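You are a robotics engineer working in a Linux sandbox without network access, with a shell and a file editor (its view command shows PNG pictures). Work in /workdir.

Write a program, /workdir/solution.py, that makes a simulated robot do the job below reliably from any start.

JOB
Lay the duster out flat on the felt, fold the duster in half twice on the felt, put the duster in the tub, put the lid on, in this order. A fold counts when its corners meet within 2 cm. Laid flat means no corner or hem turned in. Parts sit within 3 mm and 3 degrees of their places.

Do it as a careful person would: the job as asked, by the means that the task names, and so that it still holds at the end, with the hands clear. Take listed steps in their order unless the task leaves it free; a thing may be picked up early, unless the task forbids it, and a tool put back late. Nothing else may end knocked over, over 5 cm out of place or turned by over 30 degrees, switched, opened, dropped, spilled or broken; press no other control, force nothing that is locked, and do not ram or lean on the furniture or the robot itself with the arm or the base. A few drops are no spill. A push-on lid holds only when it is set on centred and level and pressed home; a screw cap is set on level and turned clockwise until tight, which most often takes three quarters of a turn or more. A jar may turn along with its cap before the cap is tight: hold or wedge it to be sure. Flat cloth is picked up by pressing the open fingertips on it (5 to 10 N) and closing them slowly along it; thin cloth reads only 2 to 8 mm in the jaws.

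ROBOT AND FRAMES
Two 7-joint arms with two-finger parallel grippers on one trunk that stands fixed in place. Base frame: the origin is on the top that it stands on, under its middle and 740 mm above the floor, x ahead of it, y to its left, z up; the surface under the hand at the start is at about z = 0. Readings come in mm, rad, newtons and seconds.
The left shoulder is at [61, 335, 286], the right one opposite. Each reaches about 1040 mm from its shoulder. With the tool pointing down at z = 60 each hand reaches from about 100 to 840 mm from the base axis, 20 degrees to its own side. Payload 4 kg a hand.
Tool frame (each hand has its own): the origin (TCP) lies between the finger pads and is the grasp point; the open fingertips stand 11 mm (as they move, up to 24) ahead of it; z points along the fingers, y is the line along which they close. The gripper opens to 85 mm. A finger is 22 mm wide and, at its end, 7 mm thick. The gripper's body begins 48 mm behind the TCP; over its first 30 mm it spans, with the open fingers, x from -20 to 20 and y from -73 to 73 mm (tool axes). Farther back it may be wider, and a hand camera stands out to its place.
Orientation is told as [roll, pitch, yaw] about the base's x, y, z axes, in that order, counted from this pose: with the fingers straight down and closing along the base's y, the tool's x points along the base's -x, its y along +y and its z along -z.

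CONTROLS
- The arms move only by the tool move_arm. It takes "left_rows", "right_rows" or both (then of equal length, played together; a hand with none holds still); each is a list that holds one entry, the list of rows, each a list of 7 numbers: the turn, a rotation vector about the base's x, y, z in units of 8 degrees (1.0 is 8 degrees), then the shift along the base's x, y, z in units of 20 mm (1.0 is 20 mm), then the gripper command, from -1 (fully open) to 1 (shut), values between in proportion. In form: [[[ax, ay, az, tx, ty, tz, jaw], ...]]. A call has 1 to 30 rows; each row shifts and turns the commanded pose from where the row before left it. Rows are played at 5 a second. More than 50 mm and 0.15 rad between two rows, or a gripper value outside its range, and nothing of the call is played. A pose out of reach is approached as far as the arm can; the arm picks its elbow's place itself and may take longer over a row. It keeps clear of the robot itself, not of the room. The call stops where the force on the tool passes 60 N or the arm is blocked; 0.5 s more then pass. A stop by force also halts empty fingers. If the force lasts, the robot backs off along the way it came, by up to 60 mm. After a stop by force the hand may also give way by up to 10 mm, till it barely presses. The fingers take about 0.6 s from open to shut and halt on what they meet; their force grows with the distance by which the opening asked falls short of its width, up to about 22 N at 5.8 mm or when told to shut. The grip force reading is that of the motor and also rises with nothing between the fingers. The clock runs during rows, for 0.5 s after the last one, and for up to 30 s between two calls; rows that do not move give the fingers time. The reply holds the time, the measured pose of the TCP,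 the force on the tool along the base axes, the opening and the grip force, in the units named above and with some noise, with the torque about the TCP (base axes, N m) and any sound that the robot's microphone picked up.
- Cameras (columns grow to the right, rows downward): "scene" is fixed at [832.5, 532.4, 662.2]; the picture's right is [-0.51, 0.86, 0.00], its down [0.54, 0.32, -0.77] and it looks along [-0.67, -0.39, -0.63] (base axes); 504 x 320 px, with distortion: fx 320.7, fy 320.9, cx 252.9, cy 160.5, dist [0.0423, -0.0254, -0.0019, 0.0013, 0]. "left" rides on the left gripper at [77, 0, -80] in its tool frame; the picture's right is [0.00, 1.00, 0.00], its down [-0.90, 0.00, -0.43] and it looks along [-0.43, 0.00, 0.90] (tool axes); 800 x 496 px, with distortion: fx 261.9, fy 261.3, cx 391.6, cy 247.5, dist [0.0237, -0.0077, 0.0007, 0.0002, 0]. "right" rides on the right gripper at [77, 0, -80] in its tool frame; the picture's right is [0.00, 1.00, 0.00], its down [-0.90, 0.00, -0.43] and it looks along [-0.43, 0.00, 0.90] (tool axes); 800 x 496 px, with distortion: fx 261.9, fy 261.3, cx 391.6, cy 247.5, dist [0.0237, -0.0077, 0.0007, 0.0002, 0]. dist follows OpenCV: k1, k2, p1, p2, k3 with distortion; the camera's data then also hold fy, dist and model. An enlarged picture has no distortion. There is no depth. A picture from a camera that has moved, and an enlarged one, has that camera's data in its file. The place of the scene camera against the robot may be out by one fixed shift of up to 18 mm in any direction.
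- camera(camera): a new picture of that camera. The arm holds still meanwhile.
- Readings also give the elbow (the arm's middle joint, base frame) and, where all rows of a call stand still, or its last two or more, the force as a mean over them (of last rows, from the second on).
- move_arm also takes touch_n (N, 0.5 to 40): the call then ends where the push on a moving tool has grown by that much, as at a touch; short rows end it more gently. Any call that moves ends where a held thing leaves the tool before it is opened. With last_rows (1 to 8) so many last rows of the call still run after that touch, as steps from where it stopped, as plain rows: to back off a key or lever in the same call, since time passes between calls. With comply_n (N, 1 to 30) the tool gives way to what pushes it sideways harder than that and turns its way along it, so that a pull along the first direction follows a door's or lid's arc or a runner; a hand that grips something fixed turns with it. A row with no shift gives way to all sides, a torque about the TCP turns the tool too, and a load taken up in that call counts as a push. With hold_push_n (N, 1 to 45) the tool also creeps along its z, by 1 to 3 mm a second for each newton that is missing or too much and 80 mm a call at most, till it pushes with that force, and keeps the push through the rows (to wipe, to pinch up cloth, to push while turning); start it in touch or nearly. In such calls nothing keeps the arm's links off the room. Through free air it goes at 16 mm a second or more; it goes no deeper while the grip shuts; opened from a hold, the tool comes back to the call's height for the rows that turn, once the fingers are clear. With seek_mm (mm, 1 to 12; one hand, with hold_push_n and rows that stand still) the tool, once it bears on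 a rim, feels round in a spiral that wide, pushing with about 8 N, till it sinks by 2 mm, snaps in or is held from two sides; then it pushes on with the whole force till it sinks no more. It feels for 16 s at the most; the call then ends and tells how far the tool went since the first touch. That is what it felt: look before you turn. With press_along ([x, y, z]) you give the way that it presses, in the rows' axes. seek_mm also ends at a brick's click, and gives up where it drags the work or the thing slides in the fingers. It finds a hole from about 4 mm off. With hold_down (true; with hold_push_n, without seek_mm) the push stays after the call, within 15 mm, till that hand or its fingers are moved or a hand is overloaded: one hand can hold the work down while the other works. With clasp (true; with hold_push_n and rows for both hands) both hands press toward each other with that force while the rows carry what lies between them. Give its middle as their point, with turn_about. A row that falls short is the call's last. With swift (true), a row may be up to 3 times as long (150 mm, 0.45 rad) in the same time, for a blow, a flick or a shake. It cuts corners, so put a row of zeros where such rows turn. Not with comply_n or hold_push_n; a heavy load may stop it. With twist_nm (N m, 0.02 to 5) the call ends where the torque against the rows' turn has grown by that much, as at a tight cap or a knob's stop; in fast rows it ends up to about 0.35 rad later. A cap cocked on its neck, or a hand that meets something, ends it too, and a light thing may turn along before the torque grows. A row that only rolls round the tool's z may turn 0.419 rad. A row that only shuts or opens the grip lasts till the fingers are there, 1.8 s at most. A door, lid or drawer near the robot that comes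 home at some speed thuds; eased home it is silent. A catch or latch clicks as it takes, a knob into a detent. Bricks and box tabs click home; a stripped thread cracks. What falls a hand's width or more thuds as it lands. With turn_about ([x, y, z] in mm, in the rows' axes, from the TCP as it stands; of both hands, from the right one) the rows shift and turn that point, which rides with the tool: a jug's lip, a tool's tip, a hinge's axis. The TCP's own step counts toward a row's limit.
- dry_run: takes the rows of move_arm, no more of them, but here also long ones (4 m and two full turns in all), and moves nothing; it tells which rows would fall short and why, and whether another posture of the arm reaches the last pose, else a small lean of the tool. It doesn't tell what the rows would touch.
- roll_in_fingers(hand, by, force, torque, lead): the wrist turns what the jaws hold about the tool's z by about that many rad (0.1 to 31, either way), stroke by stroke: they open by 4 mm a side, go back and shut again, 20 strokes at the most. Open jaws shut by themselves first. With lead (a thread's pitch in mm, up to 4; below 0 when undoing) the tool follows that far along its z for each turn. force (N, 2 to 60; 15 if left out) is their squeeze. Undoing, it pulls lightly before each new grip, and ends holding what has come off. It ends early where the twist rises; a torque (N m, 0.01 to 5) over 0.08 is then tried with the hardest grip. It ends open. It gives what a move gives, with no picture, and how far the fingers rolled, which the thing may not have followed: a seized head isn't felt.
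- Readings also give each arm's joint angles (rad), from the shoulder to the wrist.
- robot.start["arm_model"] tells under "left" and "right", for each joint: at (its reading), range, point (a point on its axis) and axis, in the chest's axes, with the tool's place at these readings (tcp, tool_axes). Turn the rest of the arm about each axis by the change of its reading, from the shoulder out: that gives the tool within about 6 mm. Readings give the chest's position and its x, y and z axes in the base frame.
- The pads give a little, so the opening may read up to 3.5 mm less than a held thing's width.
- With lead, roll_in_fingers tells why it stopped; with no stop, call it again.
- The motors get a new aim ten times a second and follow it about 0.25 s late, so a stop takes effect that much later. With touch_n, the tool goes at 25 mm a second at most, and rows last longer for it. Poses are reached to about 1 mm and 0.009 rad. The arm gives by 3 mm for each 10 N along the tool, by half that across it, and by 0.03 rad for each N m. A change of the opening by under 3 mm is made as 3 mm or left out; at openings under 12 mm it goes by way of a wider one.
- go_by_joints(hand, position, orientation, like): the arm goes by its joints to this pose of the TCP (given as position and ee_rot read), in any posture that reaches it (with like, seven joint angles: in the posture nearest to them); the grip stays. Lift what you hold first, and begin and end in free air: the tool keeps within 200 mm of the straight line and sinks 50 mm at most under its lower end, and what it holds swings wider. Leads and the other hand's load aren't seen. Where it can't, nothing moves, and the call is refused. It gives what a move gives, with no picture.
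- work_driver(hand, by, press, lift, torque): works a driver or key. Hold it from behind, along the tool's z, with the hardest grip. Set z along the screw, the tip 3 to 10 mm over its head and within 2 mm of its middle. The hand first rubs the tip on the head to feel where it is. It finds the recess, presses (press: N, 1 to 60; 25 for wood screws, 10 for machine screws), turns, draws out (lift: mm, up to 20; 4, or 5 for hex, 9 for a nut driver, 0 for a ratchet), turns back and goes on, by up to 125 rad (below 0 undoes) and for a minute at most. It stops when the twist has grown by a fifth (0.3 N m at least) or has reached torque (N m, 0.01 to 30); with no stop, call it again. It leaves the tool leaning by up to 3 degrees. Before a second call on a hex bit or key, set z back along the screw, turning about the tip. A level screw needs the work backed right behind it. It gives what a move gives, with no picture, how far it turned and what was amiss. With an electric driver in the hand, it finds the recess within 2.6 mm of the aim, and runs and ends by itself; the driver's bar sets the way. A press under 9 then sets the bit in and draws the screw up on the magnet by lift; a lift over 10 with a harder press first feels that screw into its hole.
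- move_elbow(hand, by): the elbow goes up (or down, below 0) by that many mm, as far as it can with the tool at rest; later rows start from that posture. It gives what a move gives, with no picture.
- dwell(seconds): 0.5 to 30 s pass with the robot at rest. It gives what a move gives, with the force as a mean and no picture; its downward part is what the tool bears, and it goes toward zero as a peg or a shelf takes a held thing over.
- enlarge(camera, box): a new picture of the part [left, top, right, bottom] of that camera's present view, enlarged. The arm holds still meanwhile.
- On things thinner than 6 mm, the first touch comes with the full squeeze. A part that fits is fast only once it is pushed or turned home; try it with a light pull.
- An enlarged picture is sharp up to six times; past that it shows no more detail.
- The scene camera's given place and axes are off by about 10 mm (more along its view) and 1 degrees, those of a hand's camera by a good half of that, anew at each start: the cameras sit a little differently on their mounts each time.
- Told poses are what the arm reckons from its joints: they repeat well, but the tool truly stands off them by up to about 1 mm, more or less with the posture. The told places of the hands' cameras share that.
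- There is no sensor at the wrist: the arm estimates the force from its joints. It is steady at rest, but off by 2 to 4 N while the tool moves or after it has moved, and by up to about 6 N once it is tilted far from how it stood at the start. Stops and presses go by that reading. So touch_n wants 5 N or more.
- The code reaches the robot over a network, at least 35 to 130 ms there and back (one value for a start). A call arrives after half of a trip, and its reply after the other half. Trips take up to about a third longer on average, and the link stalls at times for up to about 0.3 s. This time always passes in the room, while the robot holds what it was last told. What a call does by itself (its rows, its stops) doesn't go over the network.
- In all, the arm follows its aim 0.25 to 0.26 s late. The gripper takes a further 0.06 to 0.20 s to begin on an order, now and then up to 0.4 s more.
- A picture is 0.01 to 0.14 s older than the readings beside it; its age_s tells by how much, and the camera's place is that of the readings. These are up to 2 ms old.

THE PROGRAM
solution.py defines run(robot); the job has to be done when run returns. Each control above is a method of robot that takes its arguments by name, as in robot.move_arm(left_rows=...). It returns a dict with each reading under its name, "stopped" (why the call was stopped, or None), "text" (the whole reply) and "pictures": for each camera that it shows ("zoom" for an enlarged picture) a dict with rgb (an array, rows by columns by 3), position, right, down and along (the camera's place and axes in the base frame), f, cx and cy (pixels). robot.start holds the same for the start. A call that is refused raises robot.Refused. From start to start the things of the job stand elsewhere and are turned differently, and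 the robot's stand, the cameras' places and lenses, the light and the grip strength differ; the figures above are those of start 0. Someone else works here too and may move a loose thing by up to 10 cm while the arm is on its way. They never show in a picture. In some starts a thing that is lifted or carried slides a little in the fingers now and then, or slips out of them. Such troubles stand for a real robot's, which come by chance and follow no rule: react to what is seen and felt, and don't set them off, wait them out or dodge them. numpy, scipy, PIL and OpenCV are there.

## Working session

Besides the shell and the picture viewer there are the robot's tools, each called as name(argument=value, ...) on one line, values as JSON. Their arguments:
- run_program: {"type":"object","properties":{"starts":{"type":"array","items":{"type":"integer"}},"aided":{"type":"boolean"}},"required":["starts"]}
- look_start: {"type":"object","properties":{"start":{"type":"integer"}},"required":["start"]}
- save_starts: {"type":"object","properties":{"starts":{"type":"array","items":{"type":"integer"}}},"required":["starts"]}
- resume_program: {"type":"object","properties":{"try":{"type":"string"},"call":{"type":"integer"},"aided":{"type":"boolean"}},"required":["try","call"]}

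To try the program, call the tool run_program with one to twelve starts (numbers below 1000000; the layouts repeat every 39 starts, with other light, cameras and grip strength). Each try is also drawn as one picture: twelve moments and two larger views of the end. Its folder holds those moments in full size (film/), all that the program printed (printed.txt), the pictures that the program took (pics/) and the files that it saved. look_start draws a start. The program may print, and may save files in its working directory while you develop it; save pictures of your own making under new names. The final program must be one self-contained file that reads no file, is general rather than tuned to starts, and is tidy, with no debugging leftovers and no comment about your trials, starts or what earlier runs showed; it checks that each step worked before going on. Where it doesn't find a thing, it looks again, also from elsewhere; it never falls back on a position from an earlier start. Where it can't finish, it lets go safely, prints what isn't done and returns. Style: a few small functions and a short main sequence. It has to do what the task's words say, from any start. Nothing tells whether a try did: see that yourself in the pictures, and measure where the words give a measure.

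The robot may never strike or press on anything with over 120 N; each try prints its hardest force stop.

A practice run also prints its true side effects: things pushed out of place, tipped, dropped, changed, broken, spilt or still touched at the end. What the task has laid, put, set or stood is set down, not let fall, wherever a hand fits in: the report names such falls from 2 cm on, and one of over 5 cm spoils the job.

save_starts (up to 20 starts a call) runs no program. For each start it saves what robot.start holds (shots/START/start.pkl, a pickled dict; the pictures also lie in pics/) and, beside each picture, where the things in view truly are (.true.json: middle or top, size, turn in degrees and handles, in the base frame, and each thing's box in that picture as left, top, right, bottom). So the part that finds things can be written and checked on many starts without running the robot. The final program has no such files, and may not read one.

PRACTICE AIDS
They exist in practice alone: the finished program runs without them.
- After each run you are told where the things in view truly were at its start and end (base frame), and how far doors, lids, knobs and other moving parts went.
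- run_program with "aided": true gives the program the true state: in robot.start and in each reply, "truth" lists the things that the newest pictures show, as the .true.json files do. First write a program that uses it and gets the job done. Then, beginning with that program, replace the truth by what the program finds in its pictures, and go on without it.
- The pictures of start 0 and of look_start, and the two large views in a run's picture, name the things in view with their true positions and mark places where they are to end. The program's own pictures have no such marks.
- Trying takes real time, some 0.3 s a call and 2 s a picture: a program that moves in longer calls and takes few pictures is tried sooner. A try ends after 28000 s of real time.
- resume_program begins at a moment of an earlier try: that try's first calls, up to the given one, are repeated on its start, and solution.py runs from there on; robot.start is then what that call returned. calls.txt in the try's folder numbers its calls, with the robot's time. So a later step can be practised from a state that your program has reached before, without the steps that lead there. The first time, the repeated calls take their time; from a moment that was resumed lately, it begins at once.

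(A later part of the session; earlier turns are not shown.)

```bash
cd /workdir; ls; wc -l src/*; cat src/a_head.py src/b_vision.py
```

```text
dev
pics
runs
shots
solution.py
src
start0
view
   62 src/a_head.py
  195 src/b_vision.py
  201 src/c_motion.py
  186 src/d_bench.py
  262 src/e_cloth.py
  102 src/f_finish.py
   59 src/z_dev.py
 1067 total
"""Spread the duster on the felt, fold it twice, put it in the tub and put the lid on.

Places and directions on the table are complex numbers (x + iy, mm, base frame); angles are in rad.
"""
from collections import namedtuple
from itertools import permutations, product

import cv2
import numpy as np
from scipy.ndimage import gaussian_filter1d, maximum_filter1d
from scipy.optimize import least_squares
from scipy.spatial.transform import Rotation

Square = namedtuple('Square', 'at axis side')
Kind = namedtuple('Kind', 'name side top edge_colour')  # edge_colour: RGB mix that rises on leaving it
Pose = namedtuple('Pose', 'at z yaw lean')  # of the shut fingertips; lean points the way they slant
Grip = namedtuple('Grip', 'at inward')  # middle between the open fingers; the line they close along
Corner = namedtuple('Corner', 'at inward angle blunt index')
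Lay = namedtuple('Lay', 'length run behind spots')  # what hangs; how far it is drawn; hands to its middle; (cost, middle, way)s
Move = namedtuple('Move', 'grips ahead lay')  # ahead points from the cloth to the side that it is held by

FELT = Kind('felt', 420, 0, (1, 0, -1))
TUB = Kind('tub', 190, 50, (0, 0, -1))
LID = Kind('lid', 192, 10, (2, -2, 0))
SEATED_LID = LID._replace(top=53)
DUSTER_SIDE = 297
FELT_TO_WALL = 540
QUARTERS = 1j ** np.arange(4)

HANDS = ('left', 'right')
OTHER = {'left': 'right', 'right': 'left'}
SHOULDER = {'left': 61 + 335j, 'right': 61 - 335j}
SHOULDER_Z, UPPER_ARM, FOREARM, WRIST_TO_TIP, TCP_TO_TIP, OPEN = 286, 421, 314, 333, 24, 85
MAST = -12 + 0j


class Hitch(Exception):
    """A step went wrong in a way that another try may mend."""


def unit(v):
    return v / abs(v)


def along(v, direction):
    return (v * np.conj(direction)).real


def xyz(at, z):
    return np.stack(np.broadcast_arrays(np.real(at), np.imag(at), z), -1).astype(float)


def grid(centre, half, step, axis=1):
    line = np.arange(-half, half + step / 2, step)
    return centre + axis * (line[None, :] + 1j * line[:, None])


def outside(square, points):
    """How far the points lie outside the square; below zero inside it."""
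    local = (points - square.at) / square.axis
    return np.maximum(abs(local.real), abs(local.imag)) - square.side / 2


# ---------------------------------------------------------------- pictures

class View:
    """A picture with its camera's geometry; `mount` corrects the camera's told place and axes."""

    def __init__(self, picture, mount=np.zeros(6)):
        self.picture, self.mount = picture, mount
        self.rgb = np.asarray(picture['rgb'], np.float32)
        self.red, self.blue, self.light = tones(self.rgb)
        self.wood = (abs(self.red) < 0.08) & (abs(self.blue) < 0.1) & (self.light > -0.35)

    def frame(self, mount):
        told = np.array([self.picture[k] for k in ('right', 'down', 'along')], float)
        axes = Rotation.from_rotvec(mount[3:] / 1000).as_matrix() @ told
        return np.array(self.picture['position']) + mount[:3] @ told, axes

    def rays(self, points, z):
        place, axes = self.frame(self.mount)
        return (xyz(points, z) - place) @ axes.T

    def landing(self, rays, z, mount):
        place, axes = self.frame(mount)
        ways = rays @ axes
        hits = place + ways * ((z - place[2]) / ways[:, 2])[:, None]
        return hits[:, 0] + 1j * hits[:, 1]

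    def read(self, image, points, z):
        """The image's values at these points of the level plane z; zero where they are not in view."""
        lens, rays = self.picture, self.rays(points, z)
        x, y = (rays[..., i] / np.maximum(rays[..., 2], 1) for i in (0, 1))
        k1, k2, p1, p2 = lens.get('dist', np.zeros(5))[:4]
        r2 = x * x + y * y
        radial = 1 + k1 * r2 + k2 * r2 * r2
        u = lens['cx'] + lens['f'] * (x * radial + 2 * p1 * x * y + p2 * (r2 + 2 * x * x))
        v = lens['cy'] + lens.get('fy', lens['f']) * (y * radial + 2 * p2 * x * y + p1 * (r2 + 2 * y * y))
        u[r2 > 3.5] = -9
        return cv2.remap(np.float32(image), np.float32(u), np.float32(v), cv2.INTER_LINEAR)

    def shows(self, kind):
        """Which pixels have that thing's colour."""
        if kind.name == 'lid':
            return self.red < -0.35
        grey = (abs(self.red + 0.19) < 0.08) & (abs(self.blue - 0.36) < 0.14)
        return grey & ((self.light > 0) if kind is TUB else (abs(self.light + 0.5) < 0.4))


def tones(rgb):
    """Log redness, blueness and lightness of each pixel, counted from those of the wooden top."""
    log = np.log(cv2.GaussianBlur(rgb, (0, 0), 0.7) + 4)
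    tone = np.dstack([log[..., 0] - log[..., 1], log[..., 2] - log[..., 1], log[..., 1]])
    sample, wood = tone[::4, ::4].reshape(-1, 3), np.array([0.19, -0.37, 5.1])
    for spread in (0.15, 0.1, 0.07):
        like = sample[(abs(sample - wood) < [spread, spread, 0.4]).all(1)]
        if len(like) > 100:
            wood = np.median(like, 0)
    return np.moveaxis(tone - wood.astype(np.float32), -1, 0)


def search(views, kind, around, radius):
    """The square of that kind that fits the views best, to some mm, or None."""
    step = 6
    points = grid(around, radius + kind.side * 0.7, step)
    votes = sum(view.read(view.shows(kind) - (1.0 * view.wood if kind is FELT else 0.5 * ~view.shows(kind)), points, kind.top)
                for view in views)
    size, box = len(points), round(kind.side / step) | 1
    middle, found = (size - 1) / 2, []
    for degrees in range(0, 90, 2):
        turned = cv2.warpAffine(votes, cv2.getRotationMatrix2D((middle, middle), degrees, 1), (size, size))
        inner, outer = (cv2.boxFilter(turned, -1, (n, n), normalize=False, borderType=cv2.BORDER_CONSTANT)
                        for n in (box, box + 8))
        _, score, _, (col, row) = cv2.minMaxLoc(2 * inner - outer)
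        axis = np.exp(1j * np.radians(degrees))
        found.append((score, Square(around + axis * step * complex(col - middle, row - middle), axis, kind.side)))
    score, square = max(found, key=lambda entry: entry[0])
    return square if score > 0.3 * box * box else None


def edge_rays(view, kind, square, span):
    """Camera rays to the colour edges near the square's sides, and the side that each belongs to."""
    offsets = np.arange(-span - 2, span + 2.1, 0.5)
    sides = np.repeat(QUARTERS, 40)
    feet = square.side * (0.5 + 1j * np.tile(np.linspace(-0.46, 0.46, 40), 4))
    points = square.at + square.axis * sides[:, None] * (feet[:, None] + offsets)
    profile = view.read(view.rgb @ np.float32(kind.edge_colour), points, kind.top)
    in_view = view.read(view.light > -1.2, points, kind.top)[:, :len(offsets) // 2 + 4].min(1) > 0.9
    slope = gaussian_filter1d(profile, 1.5, axis=1, order=1)
    rows, peak = np.arange(len(feet)), slope[:, 3:-3].argmax(1) + 3
    before, top, after = (slope[rows, peak + k] for k in (-1, 0, 1))
    shift = 0.5 * np.clip((before - after) / np.minimum(2 * (before - 2 * top + after), -1e-6), -1, 1)
    good = in_view & (top > 3)
    return view.rays(points[rows, peak] + square.axis * sides * shift, kind.top)[good], sides[good]


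def refine(views, kind, square, calibrate=False):
    """Fits the square to its edges: with its apparent size, or else with the camera's mount. None if unseen."""
    for span in (16, 7, 3):
        edges = [edge_rays(view, kind, square, span) for view in views]

        def misses(x):
            mount = x[3:] if calibrate else views[0].mount
            side = kind.side if calibrate else x[3]
            gaps = [along(view.landing(rays, kind.top, mount) - complex(*x[:2]), sides * np.exp(1j * x[2])) - side / 2
                    for view, (rays, sides) in zip(views, edges)]
            softened = np.arcsinh(np.concatenate(gaps) * 9 / span) * span / 9
            return np.r_[softened, x[3:] / 8 if calibrate else (side - kind.side) / 20]

        start = [square.at.real, square.at.imag, np.angle(square.axis), *(views[0].mount if calibrate else [square.side])]
        fit = least_squares(misses, start, x_scale='jac')
        square = Square(complex(*fit.x[:2]), np.exp(1j * fit.x[2]), kind.side if calibrate else fit.x[3])
        for view in views if calibrate else ():
            view.mount = fit.x[3:]
    return square if (abs(fit.fun) < 0.6).sum() > 50 * len(views) else None


def duster_ring(views, around, radius, step, felt, tub):
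    """The duster's outline on the table as points 2 mm apart, anticlockwise, or None."""
    points = grid(around, radius, step)
    limit = np.where(outside(felt, points) < -3 * step, 0.03, -0.16)
    mask = np.zeros(points.shape, bool)
    for view in views:
        hue = view.read((view.red > -0.13) & (view.red < 0.15) & (view.light > -1.6), points, 2)
        mask |= (view.read(view.blue, points, 2) < limit) & (hue > 0.5)
    if tub:
        mask &= outside(tub, points) > 0
    mask = cv2.morphologyEx(np.uint8(mask), cv2.MORPH_OPEN, np.ones((2, 2) if step > 3 else (3, 3)))
    contours = cv2.findContours(mask, cv2.RETR_EXTERNAL, cv2.CHAIN_APPROX_NONE)[0]
    contour = max(contours, key=cv2.contourArea, default=None)
    if contour is None or cv2.contourArea(contour) * step ** 2 < 3000:
        return None
    ring = gaussian_filter1d(points[contour[:, 0, 1], contour[:, 0, 0]], 1, mode='wrap')
    ring = ring if area(ring) > 0 else ring[::-1]
    way = np.cumsum(abs(ring - np.roll(ring, 1)))
    return np.interp(np.arange(0, way[-1], 2), way, ring, period=way[-1])


def area(ring):
    return (np.conj(ring) * np.roll(ring, -1)).imag.sum() / 2



def corners_of(ring):
    """The outline's jutting corners in their order; blunt is how much of the tip is missing."""
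    turn = np.angle((np.roll(ring, -12) - ring) / (ring - np.roll(ring, 12)))
    corners = []
    for index in np.flatnonzero((turn > 0.5) & (turn == maximum_filter1d(turn, 19, mode='wrap'))):
        near = np.roll(ring, -index)
        before, after = near[-13:-5].mean(), near[6:14].mean()
        back, forth = unit(near[-23:-15].mean() - before), unit(near[16:24].mean() - after)
        angle = np.angle(back / forth) % (2 * np.pi)
        if 0.2 < angle < 2.7:
            inward = unit(back + forth)
            tip = min(near[np.arange(-8, 9)], key=lambda point: along(point, inward))
            corners.append(Corner(tip, inward, angle, along(tip - crossing(before, back, after, forth), inward), index))
    return corners


def sides_of(ring, corners):
    """(corner, next corner, how far the outline between them strays from straight) all round."""
    for a, b in zip(corners, corners[1:] + corners[:1]):
        if a is not b:
            points = np.roll(ring, -a.index)[:(b.index - a.index) % len(ring)]
            yield a, b, abs(along(points - a.at, 1j * unit(b.at - a.at))).max()


def quad_of(ring):
    """Where the lines along the four sides of a roughly oblong outline meet, anticlockwise, a longest side first."""
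    box = cv2.boxPoints(cv2.minAreaRect(np.float32(np.c_[ring.real, ring.imag]))) @ [1, 1j]
    ends = sorted(np.argmin(abs(ring - corner)) for corner in box)
    lines = []
    for first, last in zip(ends, ends[1:] + [ends[0] + len(ring)]):
        stretch = np.take(ring, np.linspace(first, last + 1, 40).astype(int), mode='wrap')
        lines.append((stretch[5:20].mean(), stretch[20:35].mean() - stretch[5:20].mean()))
    quad = np.array([crossing(*lines[k - 1], *lines[k]) for k in range(4)])
    return np.roll(quad, -np.argmax(abs(np.roll(quad, -1) - quad)))


def crossing(point, way, other_point, other_way):
    return point + way * along(other_point - point, 1j * other_way) / (along(way, 1j * other_way) or 1e-9)


def tip_toward(ring, way):
    """How far the outline reaches that way from its middle, and how wide it is 8 and 16 mm short of there."""
    local = (ring - ring.mean()) / way
    reach = local.real.max()
    return reach, np.ptp(local.imag[local.real > reach - 8]), np.ptp(local.imag[local.real > reach - 16])


def still_there(view, ring, near, slack):
    """Whether the duster's outline near that place is still where the ring has it."""
    outward = -1j * unit(np.roll(ring, -3) - np.roll(ring, 3))
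    points = (ring + outward * np.array([[-slack], [slack]]))[:, abs(ring - near) < 80]
    inner, outer = view.read(view.blue < -0.16, points, 2) > 0.5
    clear = view.read(view.light > -1, points, 2).min(0) > 0.9
    return ((~inner | outer) & clear).sum() <= 0.4 * clear.sum() + 2
```

```bash
cd /workdir; cat src/c_motion.py src/d_bench.py
```

```text
# ---------------------------------------------------------------- arms

# Balls (x, y, height over the fingertips, radius) that cover a hand with its camera.
HAND_BALLS = np.array([(0, y * side, z, r) for y, z, r in ((20, 12, 10), (32, 50, 18), (44, 85, 20)) for side in (1, -1)]
                      + [(0, 0, z, 42) for z in (115, 165, 220, 275, 333)]
                      + [(-77, 0, 112, 24), (-60, 20, 195, 30), (-60, -20, 195, 30)], float)
MAST_BALLS = np.array([(-10, 0, 30, 46), (35, 0, 90, 26), (-20, 0, 90, 30), (-70, 0, 90, 26), (-110, 0, 90, 26)]
                      + [(-15 - 0.27 * z, 0, 100 + z, 20) for z in range(30, 700, 45)], float)
BASE_BALLS = np.array([(60, y, z, 48) for y in (330, -330) for z in range(30, 320, 55)], float)
JOINT_7_SENSE = {'left': -1, 'right': 1}
ANY_LEAN = [0j] + [size * np.exp(1j * way) for size in np.arange(0.15, 0.95, 0.15) for way in np.arange(12) * np.pi / 6]
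SIDE_LEAN = 0.12 * np.array([0, 1, -1, 2, -2, 3, -3, 4, -4, 5, -5])
OUT = 14  # the cost from which a pose or a plan is not tried


def tilt(lean):
    return Rotation.from_rotvec([lean.imag, -lean.real, 0])


def attitude(pose):
    return tilt(complex(pose.lean)) * Rotation.from_rotvec([0, 0, pose.yaw])


def backed_off(pose, distance):
    x, y, z = attitude(pose).apply([0, 0, distance])
    return pose._replace(at=pose.at + complex(x, y), z=pose.z + z)


def raised(poses, by):
    return {hand: pose._replace(z=pose.z + by) for hand, pose in poses.items()}


def between(a, b, share):
    return Pose(*(p + (q - p) * share for p, q in zip(a, b)))


def distance(a, b):
    return np.hypot(abs(b.at - a.at), b.z - a.z)


def bearing(hand, at):
    return np.angle(at - SHOULDER[hand])


def wound(hand, at, yaw):
    """The same yaw, wound so that it lies in the last joint's range."""
    return bearing(hand, at) - (bearing(hand, at) - yaw) % (2 * np.pi)


def arm_balls(hand, pose):
    """Balls that cover the hand and the arm with its elbow up, and how far the posture nears the arm's limits."""
    turn = attitude(pose).as_matrix()
    tip, shoulder = xyz(pose.at, pose.z), xyz(SHOULDER[hand], SHOULDER_Z)
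    wrist = tip + turn[:, 2] * WRIST_TO_TIP
    out, span = complex(*(wrist - shoulder)[:2]), np.linalg.norm(wrist - shoulder)
    rise = np.arctan2(wrist[2] - SHOULDER_Z, abs(out)) + np.arccos(
        np.clip((span ** 2 + UPPER_ARM ** 2 - FOREARM ** 2) / (2 * span * UPPER_ARM), -1, 1))
    elbow = shoulder + UPPER_ARM * xyz(unit(out) * np.cos(rise), np.sin(rise))
    bend = np.arccos((elbow - wrist) @ turn[:, 2] / np.linalg.norm(elbow - wrist))
    excess = [(span - 700) / 10, (300 - span) / 15, (bend - 1.85) / 0.06, (-UPPER_ARM * np.cos(rise) - 40) / 25,
              (abs(pose.yaw - np.angle(out) + np.pi) - 2.2) / 0.2, (abs(np.angle(out)) - 2.4) / 0.2]
    links = np.vstack([np.linspace(wrist, elbow, 6)[1:], np.linspace(elbow, shoulder, 7)[1:-1]])
    hand_part = np.c_[tip + HAND_BALLS[:, :3] @ turn.T, HAND_BALLS[:, 3]]
    return np.vstack([hand_part, np.c_[links, np.full(len(links), 46)]]), excess


def gap(a, b):
    return (np.linalg.norm(a[:, None, :3] - b[None, :, :3], axis=2) - a[:, None, 3] - b[None, :, 3]).min()


def crowding(poses):
    """The cost of the two arms being near each other or crossed."""
    if len(poses) < 2:
        return 0
    balls = [arm_balls(hand, pose)[0] for hand, pose in poses.items()]
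    for arm in balls:
        arm[len(HAND_BALLS):, 3] += 20
    ways = {hand: pose.at - SHOULDER[hand] for hand, pose in poses.items()}
    crossed = all(along(SHOULDER[OTHER[hand]] - SHOULDER[hand], 1j * way) * along(poses[OTHER[hand]].at - SHOULDER[hand], 1j * way) < 0
                  for hand, way in ways.items())
    return max(0, (25 - gap(*balls)) / 9) ** 2 + 8 * crossed


class Arms:
    """Moves the hands along paths: lists of {hand: Pose}."""

    def __init__(self, robot):
        self.robot, self.state = robot, robot.start
        self.jaws = {hand: OPEN for hand in HANDS}

    def pose(self, hand):
        turn = Rotation.from_euler('xyz', self.state[hand + '_ee_rot'])
        down = turn.apply([0, 0, -1])
        x, y, z = self.state[hand + '_position'] + TCP_TO_TIP * down
        lean = complex(*down[:2]) / np.sinc(np.arccos(np.clip(-down[2], -1, 1)) / np.pi)
        yaw = (tilt(lean).inv() * turn).as_rotvec()[2]
        near = bearing(hand, complex(x, y)) - np.pi + JOINT_7_SENSE[hand] * self.state[hand + '_joint angles'][6]
        return Pose(complex(x, y), z, near + np.angle(np.exp(1j * (yaw - near))), lean)

    def poses(self, hands=HANDS):
        return {hand: self.pose(hand) for hand in hands}

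    def holds(self, hand):
        return self.jaws[hand] < 8 and self.state[hand + '_opening'] > 0.7

    def rows(self, path, step, turn):
        now, rows = self.poses({hand for stop in path for hand in stop}), {}
        for stop in path:
            goals = {**now, **stop}
            count = max(max(distance(a, b) / step, (abs(b.yaw - a.yaw) + abs(b.lean - a.lean)) / turn)
                        for a, b in zip(now.values(), goals.values()))
            for hand in now:
                poses = [between(now[hand], goals[hand], share) for share in np.linspace(0, 1, int(count) + 2)]
                places = np.array([xyz(*backed_off(pose, TCP_TO_TIP)[:2]) for pose in poses])
                turns = [(attitude(b) * attitude(a).inv()).as_rotvec(degrees=True) for a, b in zip(poses, poses[1:])]
                rows.setdefault(hand, []).extend(
                    np.r_[t / 8, shift / 20, 1 - 2 * self.jaws[hand] / OPEN].tolist() for t, shift in zip(turns, np.diff(places, axis=0)))
            now = goals
        return rows

    def can_follow(self, path):
        for coarse in (1, 2, 4, 8):
            rows = self.rows(path, 120 * coarse, 0.5 * coarse)
            if max(map(len, rows.values())) <= 30:
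                break
        try:
            reply = self.robot.dry_run(**{hand + '_rows': [some] for hand, some in rows.items()})
        except self.robot.Refused:
            return False
        return not any('fall short' in key for key in reply)

    def play(self, rows, **options):
        """Plays the rows; tells why they were stopped, if they were."""
        for first in range(0, max(map(len, rows.values())), 30):
            self.state = self.robot.move_arm(**{hand + '_rows': [some[first:first + 30]] for hand, some in rows.items()}, **options)
            if self.state['stopped']:
                return self.state['stopped']

    def follow(self, path, step=40):
        """Follows the path to its end; cloth that only settles in the fingers does not end it."""
        holders = [hand for hand in HANDS if self.holds(hand)]
        stopped = self.play(self.rows(path, step, 0.14))
        if not all(map(self.holds, holders)):
            raise Hitch('the duster slipped out of the fingers')
        if stopped and holders and 'left the tool' in stopped:
            hand = holders[0]
            now, stops = self.pose(hand), [stop[hand] for stop in path if hand in stop]
            detours = [distance(a, now) + distance(now, b) - distance(a, b) for a, b in zip(stops, stops[1:])] + [10]
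            return self.follow(path[(np.argmin(detours) + 1) % len(detours):], step)
        for hand, goal in path[-1].items():
            pose = self.pose(hand)
            if stopped or abs(pose.at - goal.at) > 8 or abs(pose.z - goal.z) > 15 or abs(pose.yaw - goal.yaw) > 0.1:
                raise Hitch(f'the {hand} hand did not get there: {stopped}')

    def feel(self, path, step, force):
        """Follows the path until a hand feels this force; tells whether it did."""
        return bool(self.play(self.rows(path, step, 0.14), touch_n=force))

    def set_jaws(self, hands, opening):
        self.jaws.update({hand: opening for hand in hands})
        self.play({hand: [[0] * 6 + [1 - 2 * opening / OPEN]] * 2 for hand in hands})

    def rub(self, shifts, opening, force, settle):
        """Presses the fingertips down and slowly sets the jaws, while each hand shifts as given."""
        rows, count = {}, int(max(abs(self.jaws[hand] - opening) for hand in shifts) // 4.5) + 1
        for hand, shift in shifts.items():
            widths = np.r_[[self.jaws[hand]] * settle, np.linspace(self.jaws[hand], opening, count + 1)[1:], [opening] * 2]
            steps = np.r_[[0] * settle, [shift / count] * count, 0, 0] + 0.12 * (-1) ** np.arange(len(widths))
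            rows[hand] = [[0, 0, 0, s.real / 20, s.imag / 20, 0, 1 - 2 * w / OPEN] for s, w in zip(steps + 0j, widths)]
            self.jaws[hand] = opening
        self.play(rows, hold_push_n=force)

    def right_elbows(self, hands):
        for hand in hands:
            wrist = backed_off(self.pose(hand), WRIST_TO_TIP).at
            elbow = complex(*self.state[hand + '_elbow'][:2])
            if abs(along(elbow - SHOULDER[hand], 1j * unit(wrist - SHOULDER[hand]))) > 90:
                try:
                    self.state = self.robot.move_elbow(hand=hand, by=150)
                except self.robot.Refused:
                    pass


def air_way(hand, start, goal, height, swing):
    """Up to the height, across (in a swing round the shoulder, or straight) and down."""
    a, b = (pose._replace(z=max(pose.z, height)) for pose in (start, goal))
    way = [between(a, b, share) for share in np.linspace(0, 1, 4)]
    if swing:
        arc = np.exp(np.linspace(np.log(a.at - SHOULDER[hand]), np.log(b.at - SHOULDER[hand]), 4))
        way = [pose._replace(at=SHOULDER[hand] + at) for pose, at in zip(way, arc)]
    return way + [goal]



def air_paths(now, goals):
    """Paths through the air, the plainest first: the hands together, then one after the other."""
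    for orders in ([None], list(permutations(goals)) * (len(goals) > 1)):
        for height, order, swings in product((130, 300), orders, product((False, True), repeat=len(goals))):
            legs = {hand: air_way(hand, now[hand], goals[hand], height, swing) for hand, swing in zip(goals, swings)}
            yield [{hand: pose} for hand in order for pose in legs[hand]] if order else [dict(zip(legs, stop)) for stop in zip(*legs.values())]

# ---------------------------------------------------------------- the workplace

class Bench:
    """What is known of the table and the things on it, and the hands that work there."""

    def __init__(self, robot):
        self.robot, self.arms = robot, Arms(robot)
        self.random = np.random.default_rng(0)
        self.mounts, self.creeps, self.last_held = {}, {}, []
        self.felt = self.tub = self.lid = self.wall = self.duster = self.middle = None

    def strain(self, hand, pose, in_tub=False):
        """The cost of a pose, from the arm's limits and from nearness to things; 0 is easy."""
        balls, excess = arm_balls(hand, pose)
        at, z, radius = balls[:, 0] + 1j * balls[:, 1], balls[:, 2], balls[:, 3]
        gaps = [gap(balls, MAST_BALLS) - 10, gap(balls[:len(HAND_BALLS)], BASE_BALLS) - 10, (z - radius)[4:].min(),
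                FELT_TO_WALL - 50 - (along(at - self.felt.at, self.wall) + radius).max()]
        for thing, top in ((None if in_tub else self.tub, TUB.top), (self.lid, LID.top)):
            if thing:
                gaps.append((np.hypot(np.maximum(outside(thing, at), 0), np.maximum(z - top, 0)) - radius).min() - 14)
        return sum(max(0, e) ** 2 for e in excess + [(12 - g) / 5 for g in gaps])

    def stance(self, hand, pose, leans=ANY_LEAN, back=0, **options):
        """(cost, pose) for the easiest of these leans, added to the pose's own and then backed off along the tool."""
        best = np.inf, pose
        for lean in leans:
            if abs(lean) ** 2 * 6 >= best[0]:
                break
            leant = backed_off(pose._replace(lean=pose.lean + lean), back)
            best = min(best, (abs(lean) ** 2 * 6 + self.strain(hand, leant, **options), leant), key=cost_of)
        return best

    def trouble(self, path):
        """The worst strain and crowding on the way along the path."""
        now, worst = self.arms.poses(), 0
        for stop in path:
            goal = {**now, **stop}
            for share in (0.34, 0.67, 1) if goal != now else ():
                poses = {hand: between(now[hand], goal[hand], share) for hand in HANDS}
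                worst = max(worst, crowding(poses) + sum(self.strain(hand, poses[hand]) for hand in stop))
            now = goal
        return worst

    def travel(self, goals):
        """Takes the hands through the air to these poses, by a way that is clear of the room and the robot."""
        now, found = self.arms.poses(), []
        bound = max(crowding({**now, **ends}) + sum(self.strain(hand, ends[hand]) for hand in goals) for ends in (now, goals))
        for path in air_paths(now, goals):
            cost = self.trouble(path) - bound
            if cost > 1:
                found.append((cost, path))
            elif self.arms.can_follow(path):
                break
        else:
            path = next((path for cost, path in sorted(found, key=cost_of)[:5] if cost < OUT and self.arms.can_follow(path)), None)
            if not path:
                raise Hitch('no clear way for the ' + ' and '.join(goals) + ' arm')
        self.arms.follow(path)
        self.arms.right_elbows(goals)

    def resting(self, hand, busy):
        """A pose for this hand that is out of the way of the other one's poses."""
        now, taken = self.arms.pose(hand), np.vstack([arm_balls(OTHER[hand], pose)[0] for pose in busy])

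        def cost(pose):
            strain = max(self.strain(hand, stop) for stop in air_way(hand, now, pose, 130, True)[1:])
            apart = gap(arm_balls(hand, pose)[0], taken)
            return strain + abs(pose.at - now.at) / 300 - min(abs(pose.at - busy[0].at), 450) / 60 - min(apart, 150) / 15
        places = SHOULDER[hand] + 380 * np.exp(1j * np.radians(np.arange(-105, 106, 15)))
        return min([Pose(at, 230, bearing(hand, at) - np.pi, 0j) for at in places] + [now] * int(now.z > 150), key=cost)

    def go(self, goals, then=()):
        """Takes hands to their goals, and an idle hand out of the way of these and of the path that follows."""
        for idle in set(HANDS) - set(goals):
            rest = self.resting(idle, [stop[OTHER[idle]] for stop in (goals, *then)])
            if rest != self.arms.pose(idle):
                goals = {**goals, idle: rest}
        try:
            self.travel(goals)
        except Hitch:
            for hand in HANDS:
                self.travel({hand: self.resting(hand, [self.arms.pose(OTHER[hand])] + [goals.get(OTHER[hand])] * (OTHER[hand] in goals))})
            self.travel(goals)

    def outlooks(self, at, back, hands=HANDS, axis=None):
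        """(cost, hand, pose) for looking down on a place, the best first."""
        found = []
        for hand, way in product(hands, (axis or self.felt.axis) * QUARTERS):
            yaw = wound(hand, at, np.angle(way))
            cost, pose = self.stance(hand, Pose(at + way * (300 - back) / 3.5, 0, yaw, 0j), back=back)
            x, y, _ = attitude(pose).apply([-77, 0, 104])
            cost += (abs(pose.at + complex(x, y) - at) / 80) ** 2 + abs(yaw - self.arms.pose(hand).yaw) / 4
            found.append((cost + abs(at - SHOULDER[hand]) / 500 + (hand not in self.mounts), hand, pose))
        return sorted(found, key=cost_of)

    def picture(self, camera, close=False):
        if close:
            picture = self.robot.enlarge(camera=camera, box=[140, 0, 660, 322])['pictures']['zoom']
        else:
            picture = self.robot.camera(camera=camera)['pictures'][camera]
        return View(picture, self.mounts.get(camera, np.zeros(6)))

    def view_from(self, outlooks, close=True):
        """A picture from the first of these outlooks that a hand gets to."""
        for _, hand, pose in outlooks[:4]:
            self.arms.jaws[hand] = OPEN
            try:
                self.go({hand: pose})
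            except Hitch:
                continue
            return self.picture(hand, close)
        raise Hitch('no hand gets to look there')

    def all_views(self):
        return [self.picture(camera) for camera in ('scene',) + HANDS]

    def calibrate(self, hand):
        """Finds the felt exactly, and how the hand's camera sits on its mount, from views of the felt's edges."""
        views, outlooks = [], self.outlooks(self.felt.at, 380, [hand])
        ordered = sorted(outlooks[:3], key=lambda outlook: outlook[2].yaw)
        if abs(ordered[0][2].yaw - self.arms.pose(hand).yaw) > abs(ordered[-1][2].yaw - self.arms.pose(hand).yaw):
            ordered.reverse()
        for outlook in ordered:
            try:
                views.append(self.view_from([outlook], close=False))
            except Hitch:
                continue
        felt = len(views) > 1 and search(views, FELT, self.felt.at, 120)
        felt = felt and refine(views, FELT, felt, calibrate=True)
        if not felt:
            raise Hitch('the felt is not seen from above')
        self.felt, self.mounts[hand] = felt, views[0].mount
        return views

    def look_down(self, at, back, axis=None):
        """A close view of the place from above, by a calibrated camera."""
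        hand = self.outlooks(at, back, axis=axis)[0][1]
        if hand not in self.mounts:
            self.calibrate(hand)
        return self.view_from(self.outlooks(at, back, [hand], axis))

    def measure(self, kind, guess):
        """The tub's or the lid's exact place, looked for near the guess and then all over the table."""
        for _ in range(4):
            if guess:
                view = self.look_down(guess.at, 235 + kind.top, guess.axis)
                seen = search([view], kind, guess.at, 130)
                exact = seen and abs(seen.at - guess.at) < 30 and refine([view], kind, seen)
                if exact and abs(exact.side - kind.side) < 9:
                    return exact
            guess = guess and seen or search(self.all_views(), kind, self.felt.at, 550)
        raise Hitch(f'the {kind.name} is not to be seen')

    def outline(self):
        """The duster's outline from above; it is looked for where it was last and then all over the table."""
        for _ in range(5):
            ring = duster_ring([self.look_down(self.duster, 300)], self.duster, 330, 1.2, self.felt, self.tub)
            if ring is not None and abs(ring.mean() - self.duster) < 70:
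                self.duster = ring.mean()
                return ring
            if ring is None:
                ring = duster_ring(self.all_views(), self.felt.at, 650, 4, self.felt, self.tub)
            self.duster = self.felt.at + 300 * self.random.normal(size=2) @ [1, 1j] if ring is None else ring.mean()
        raise Hitch('the duster is not to be seen')


def cost_of(entry):
    return entry[0]


def survey(bench):
    """Finds the felt, the wall, the tub, the lid and the duster."""
    views = bench.all_views()
    felt = bench.felt = search(views, FELT, 300, 700)
    if not felt:
        raise Hitch('the felt is not to be seen')
    tub, lid = search(views, TUB, felt.at, 450), search(views, LID, felt.at, 550)
    # The felt lies at the table's front edge, so nothing stands beyond that side; the wall is opposite.
    standing = np.array([MAST, *SHOULDER.values()] + [thing.at for thing in (tub, lid) if thing]) - felt.at
    bench.wall = -min(felt.axis * QUARTERS, key=lambda way: along(standing, way).max())
    views += bench.calibrate(bench.outlooks((tub or felt).at, 285)[0][1])
    bench.tub = bench.measure(TUB, tub)
    bench.lid = bench.measure(LID, search(views, LID, felt.at, 550))
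    ring = duster_ring(views, felt.at, 650, 4, bench.felt, bench.tub)
    bench.duster = felt.at if ring is None else ring.mean()
```

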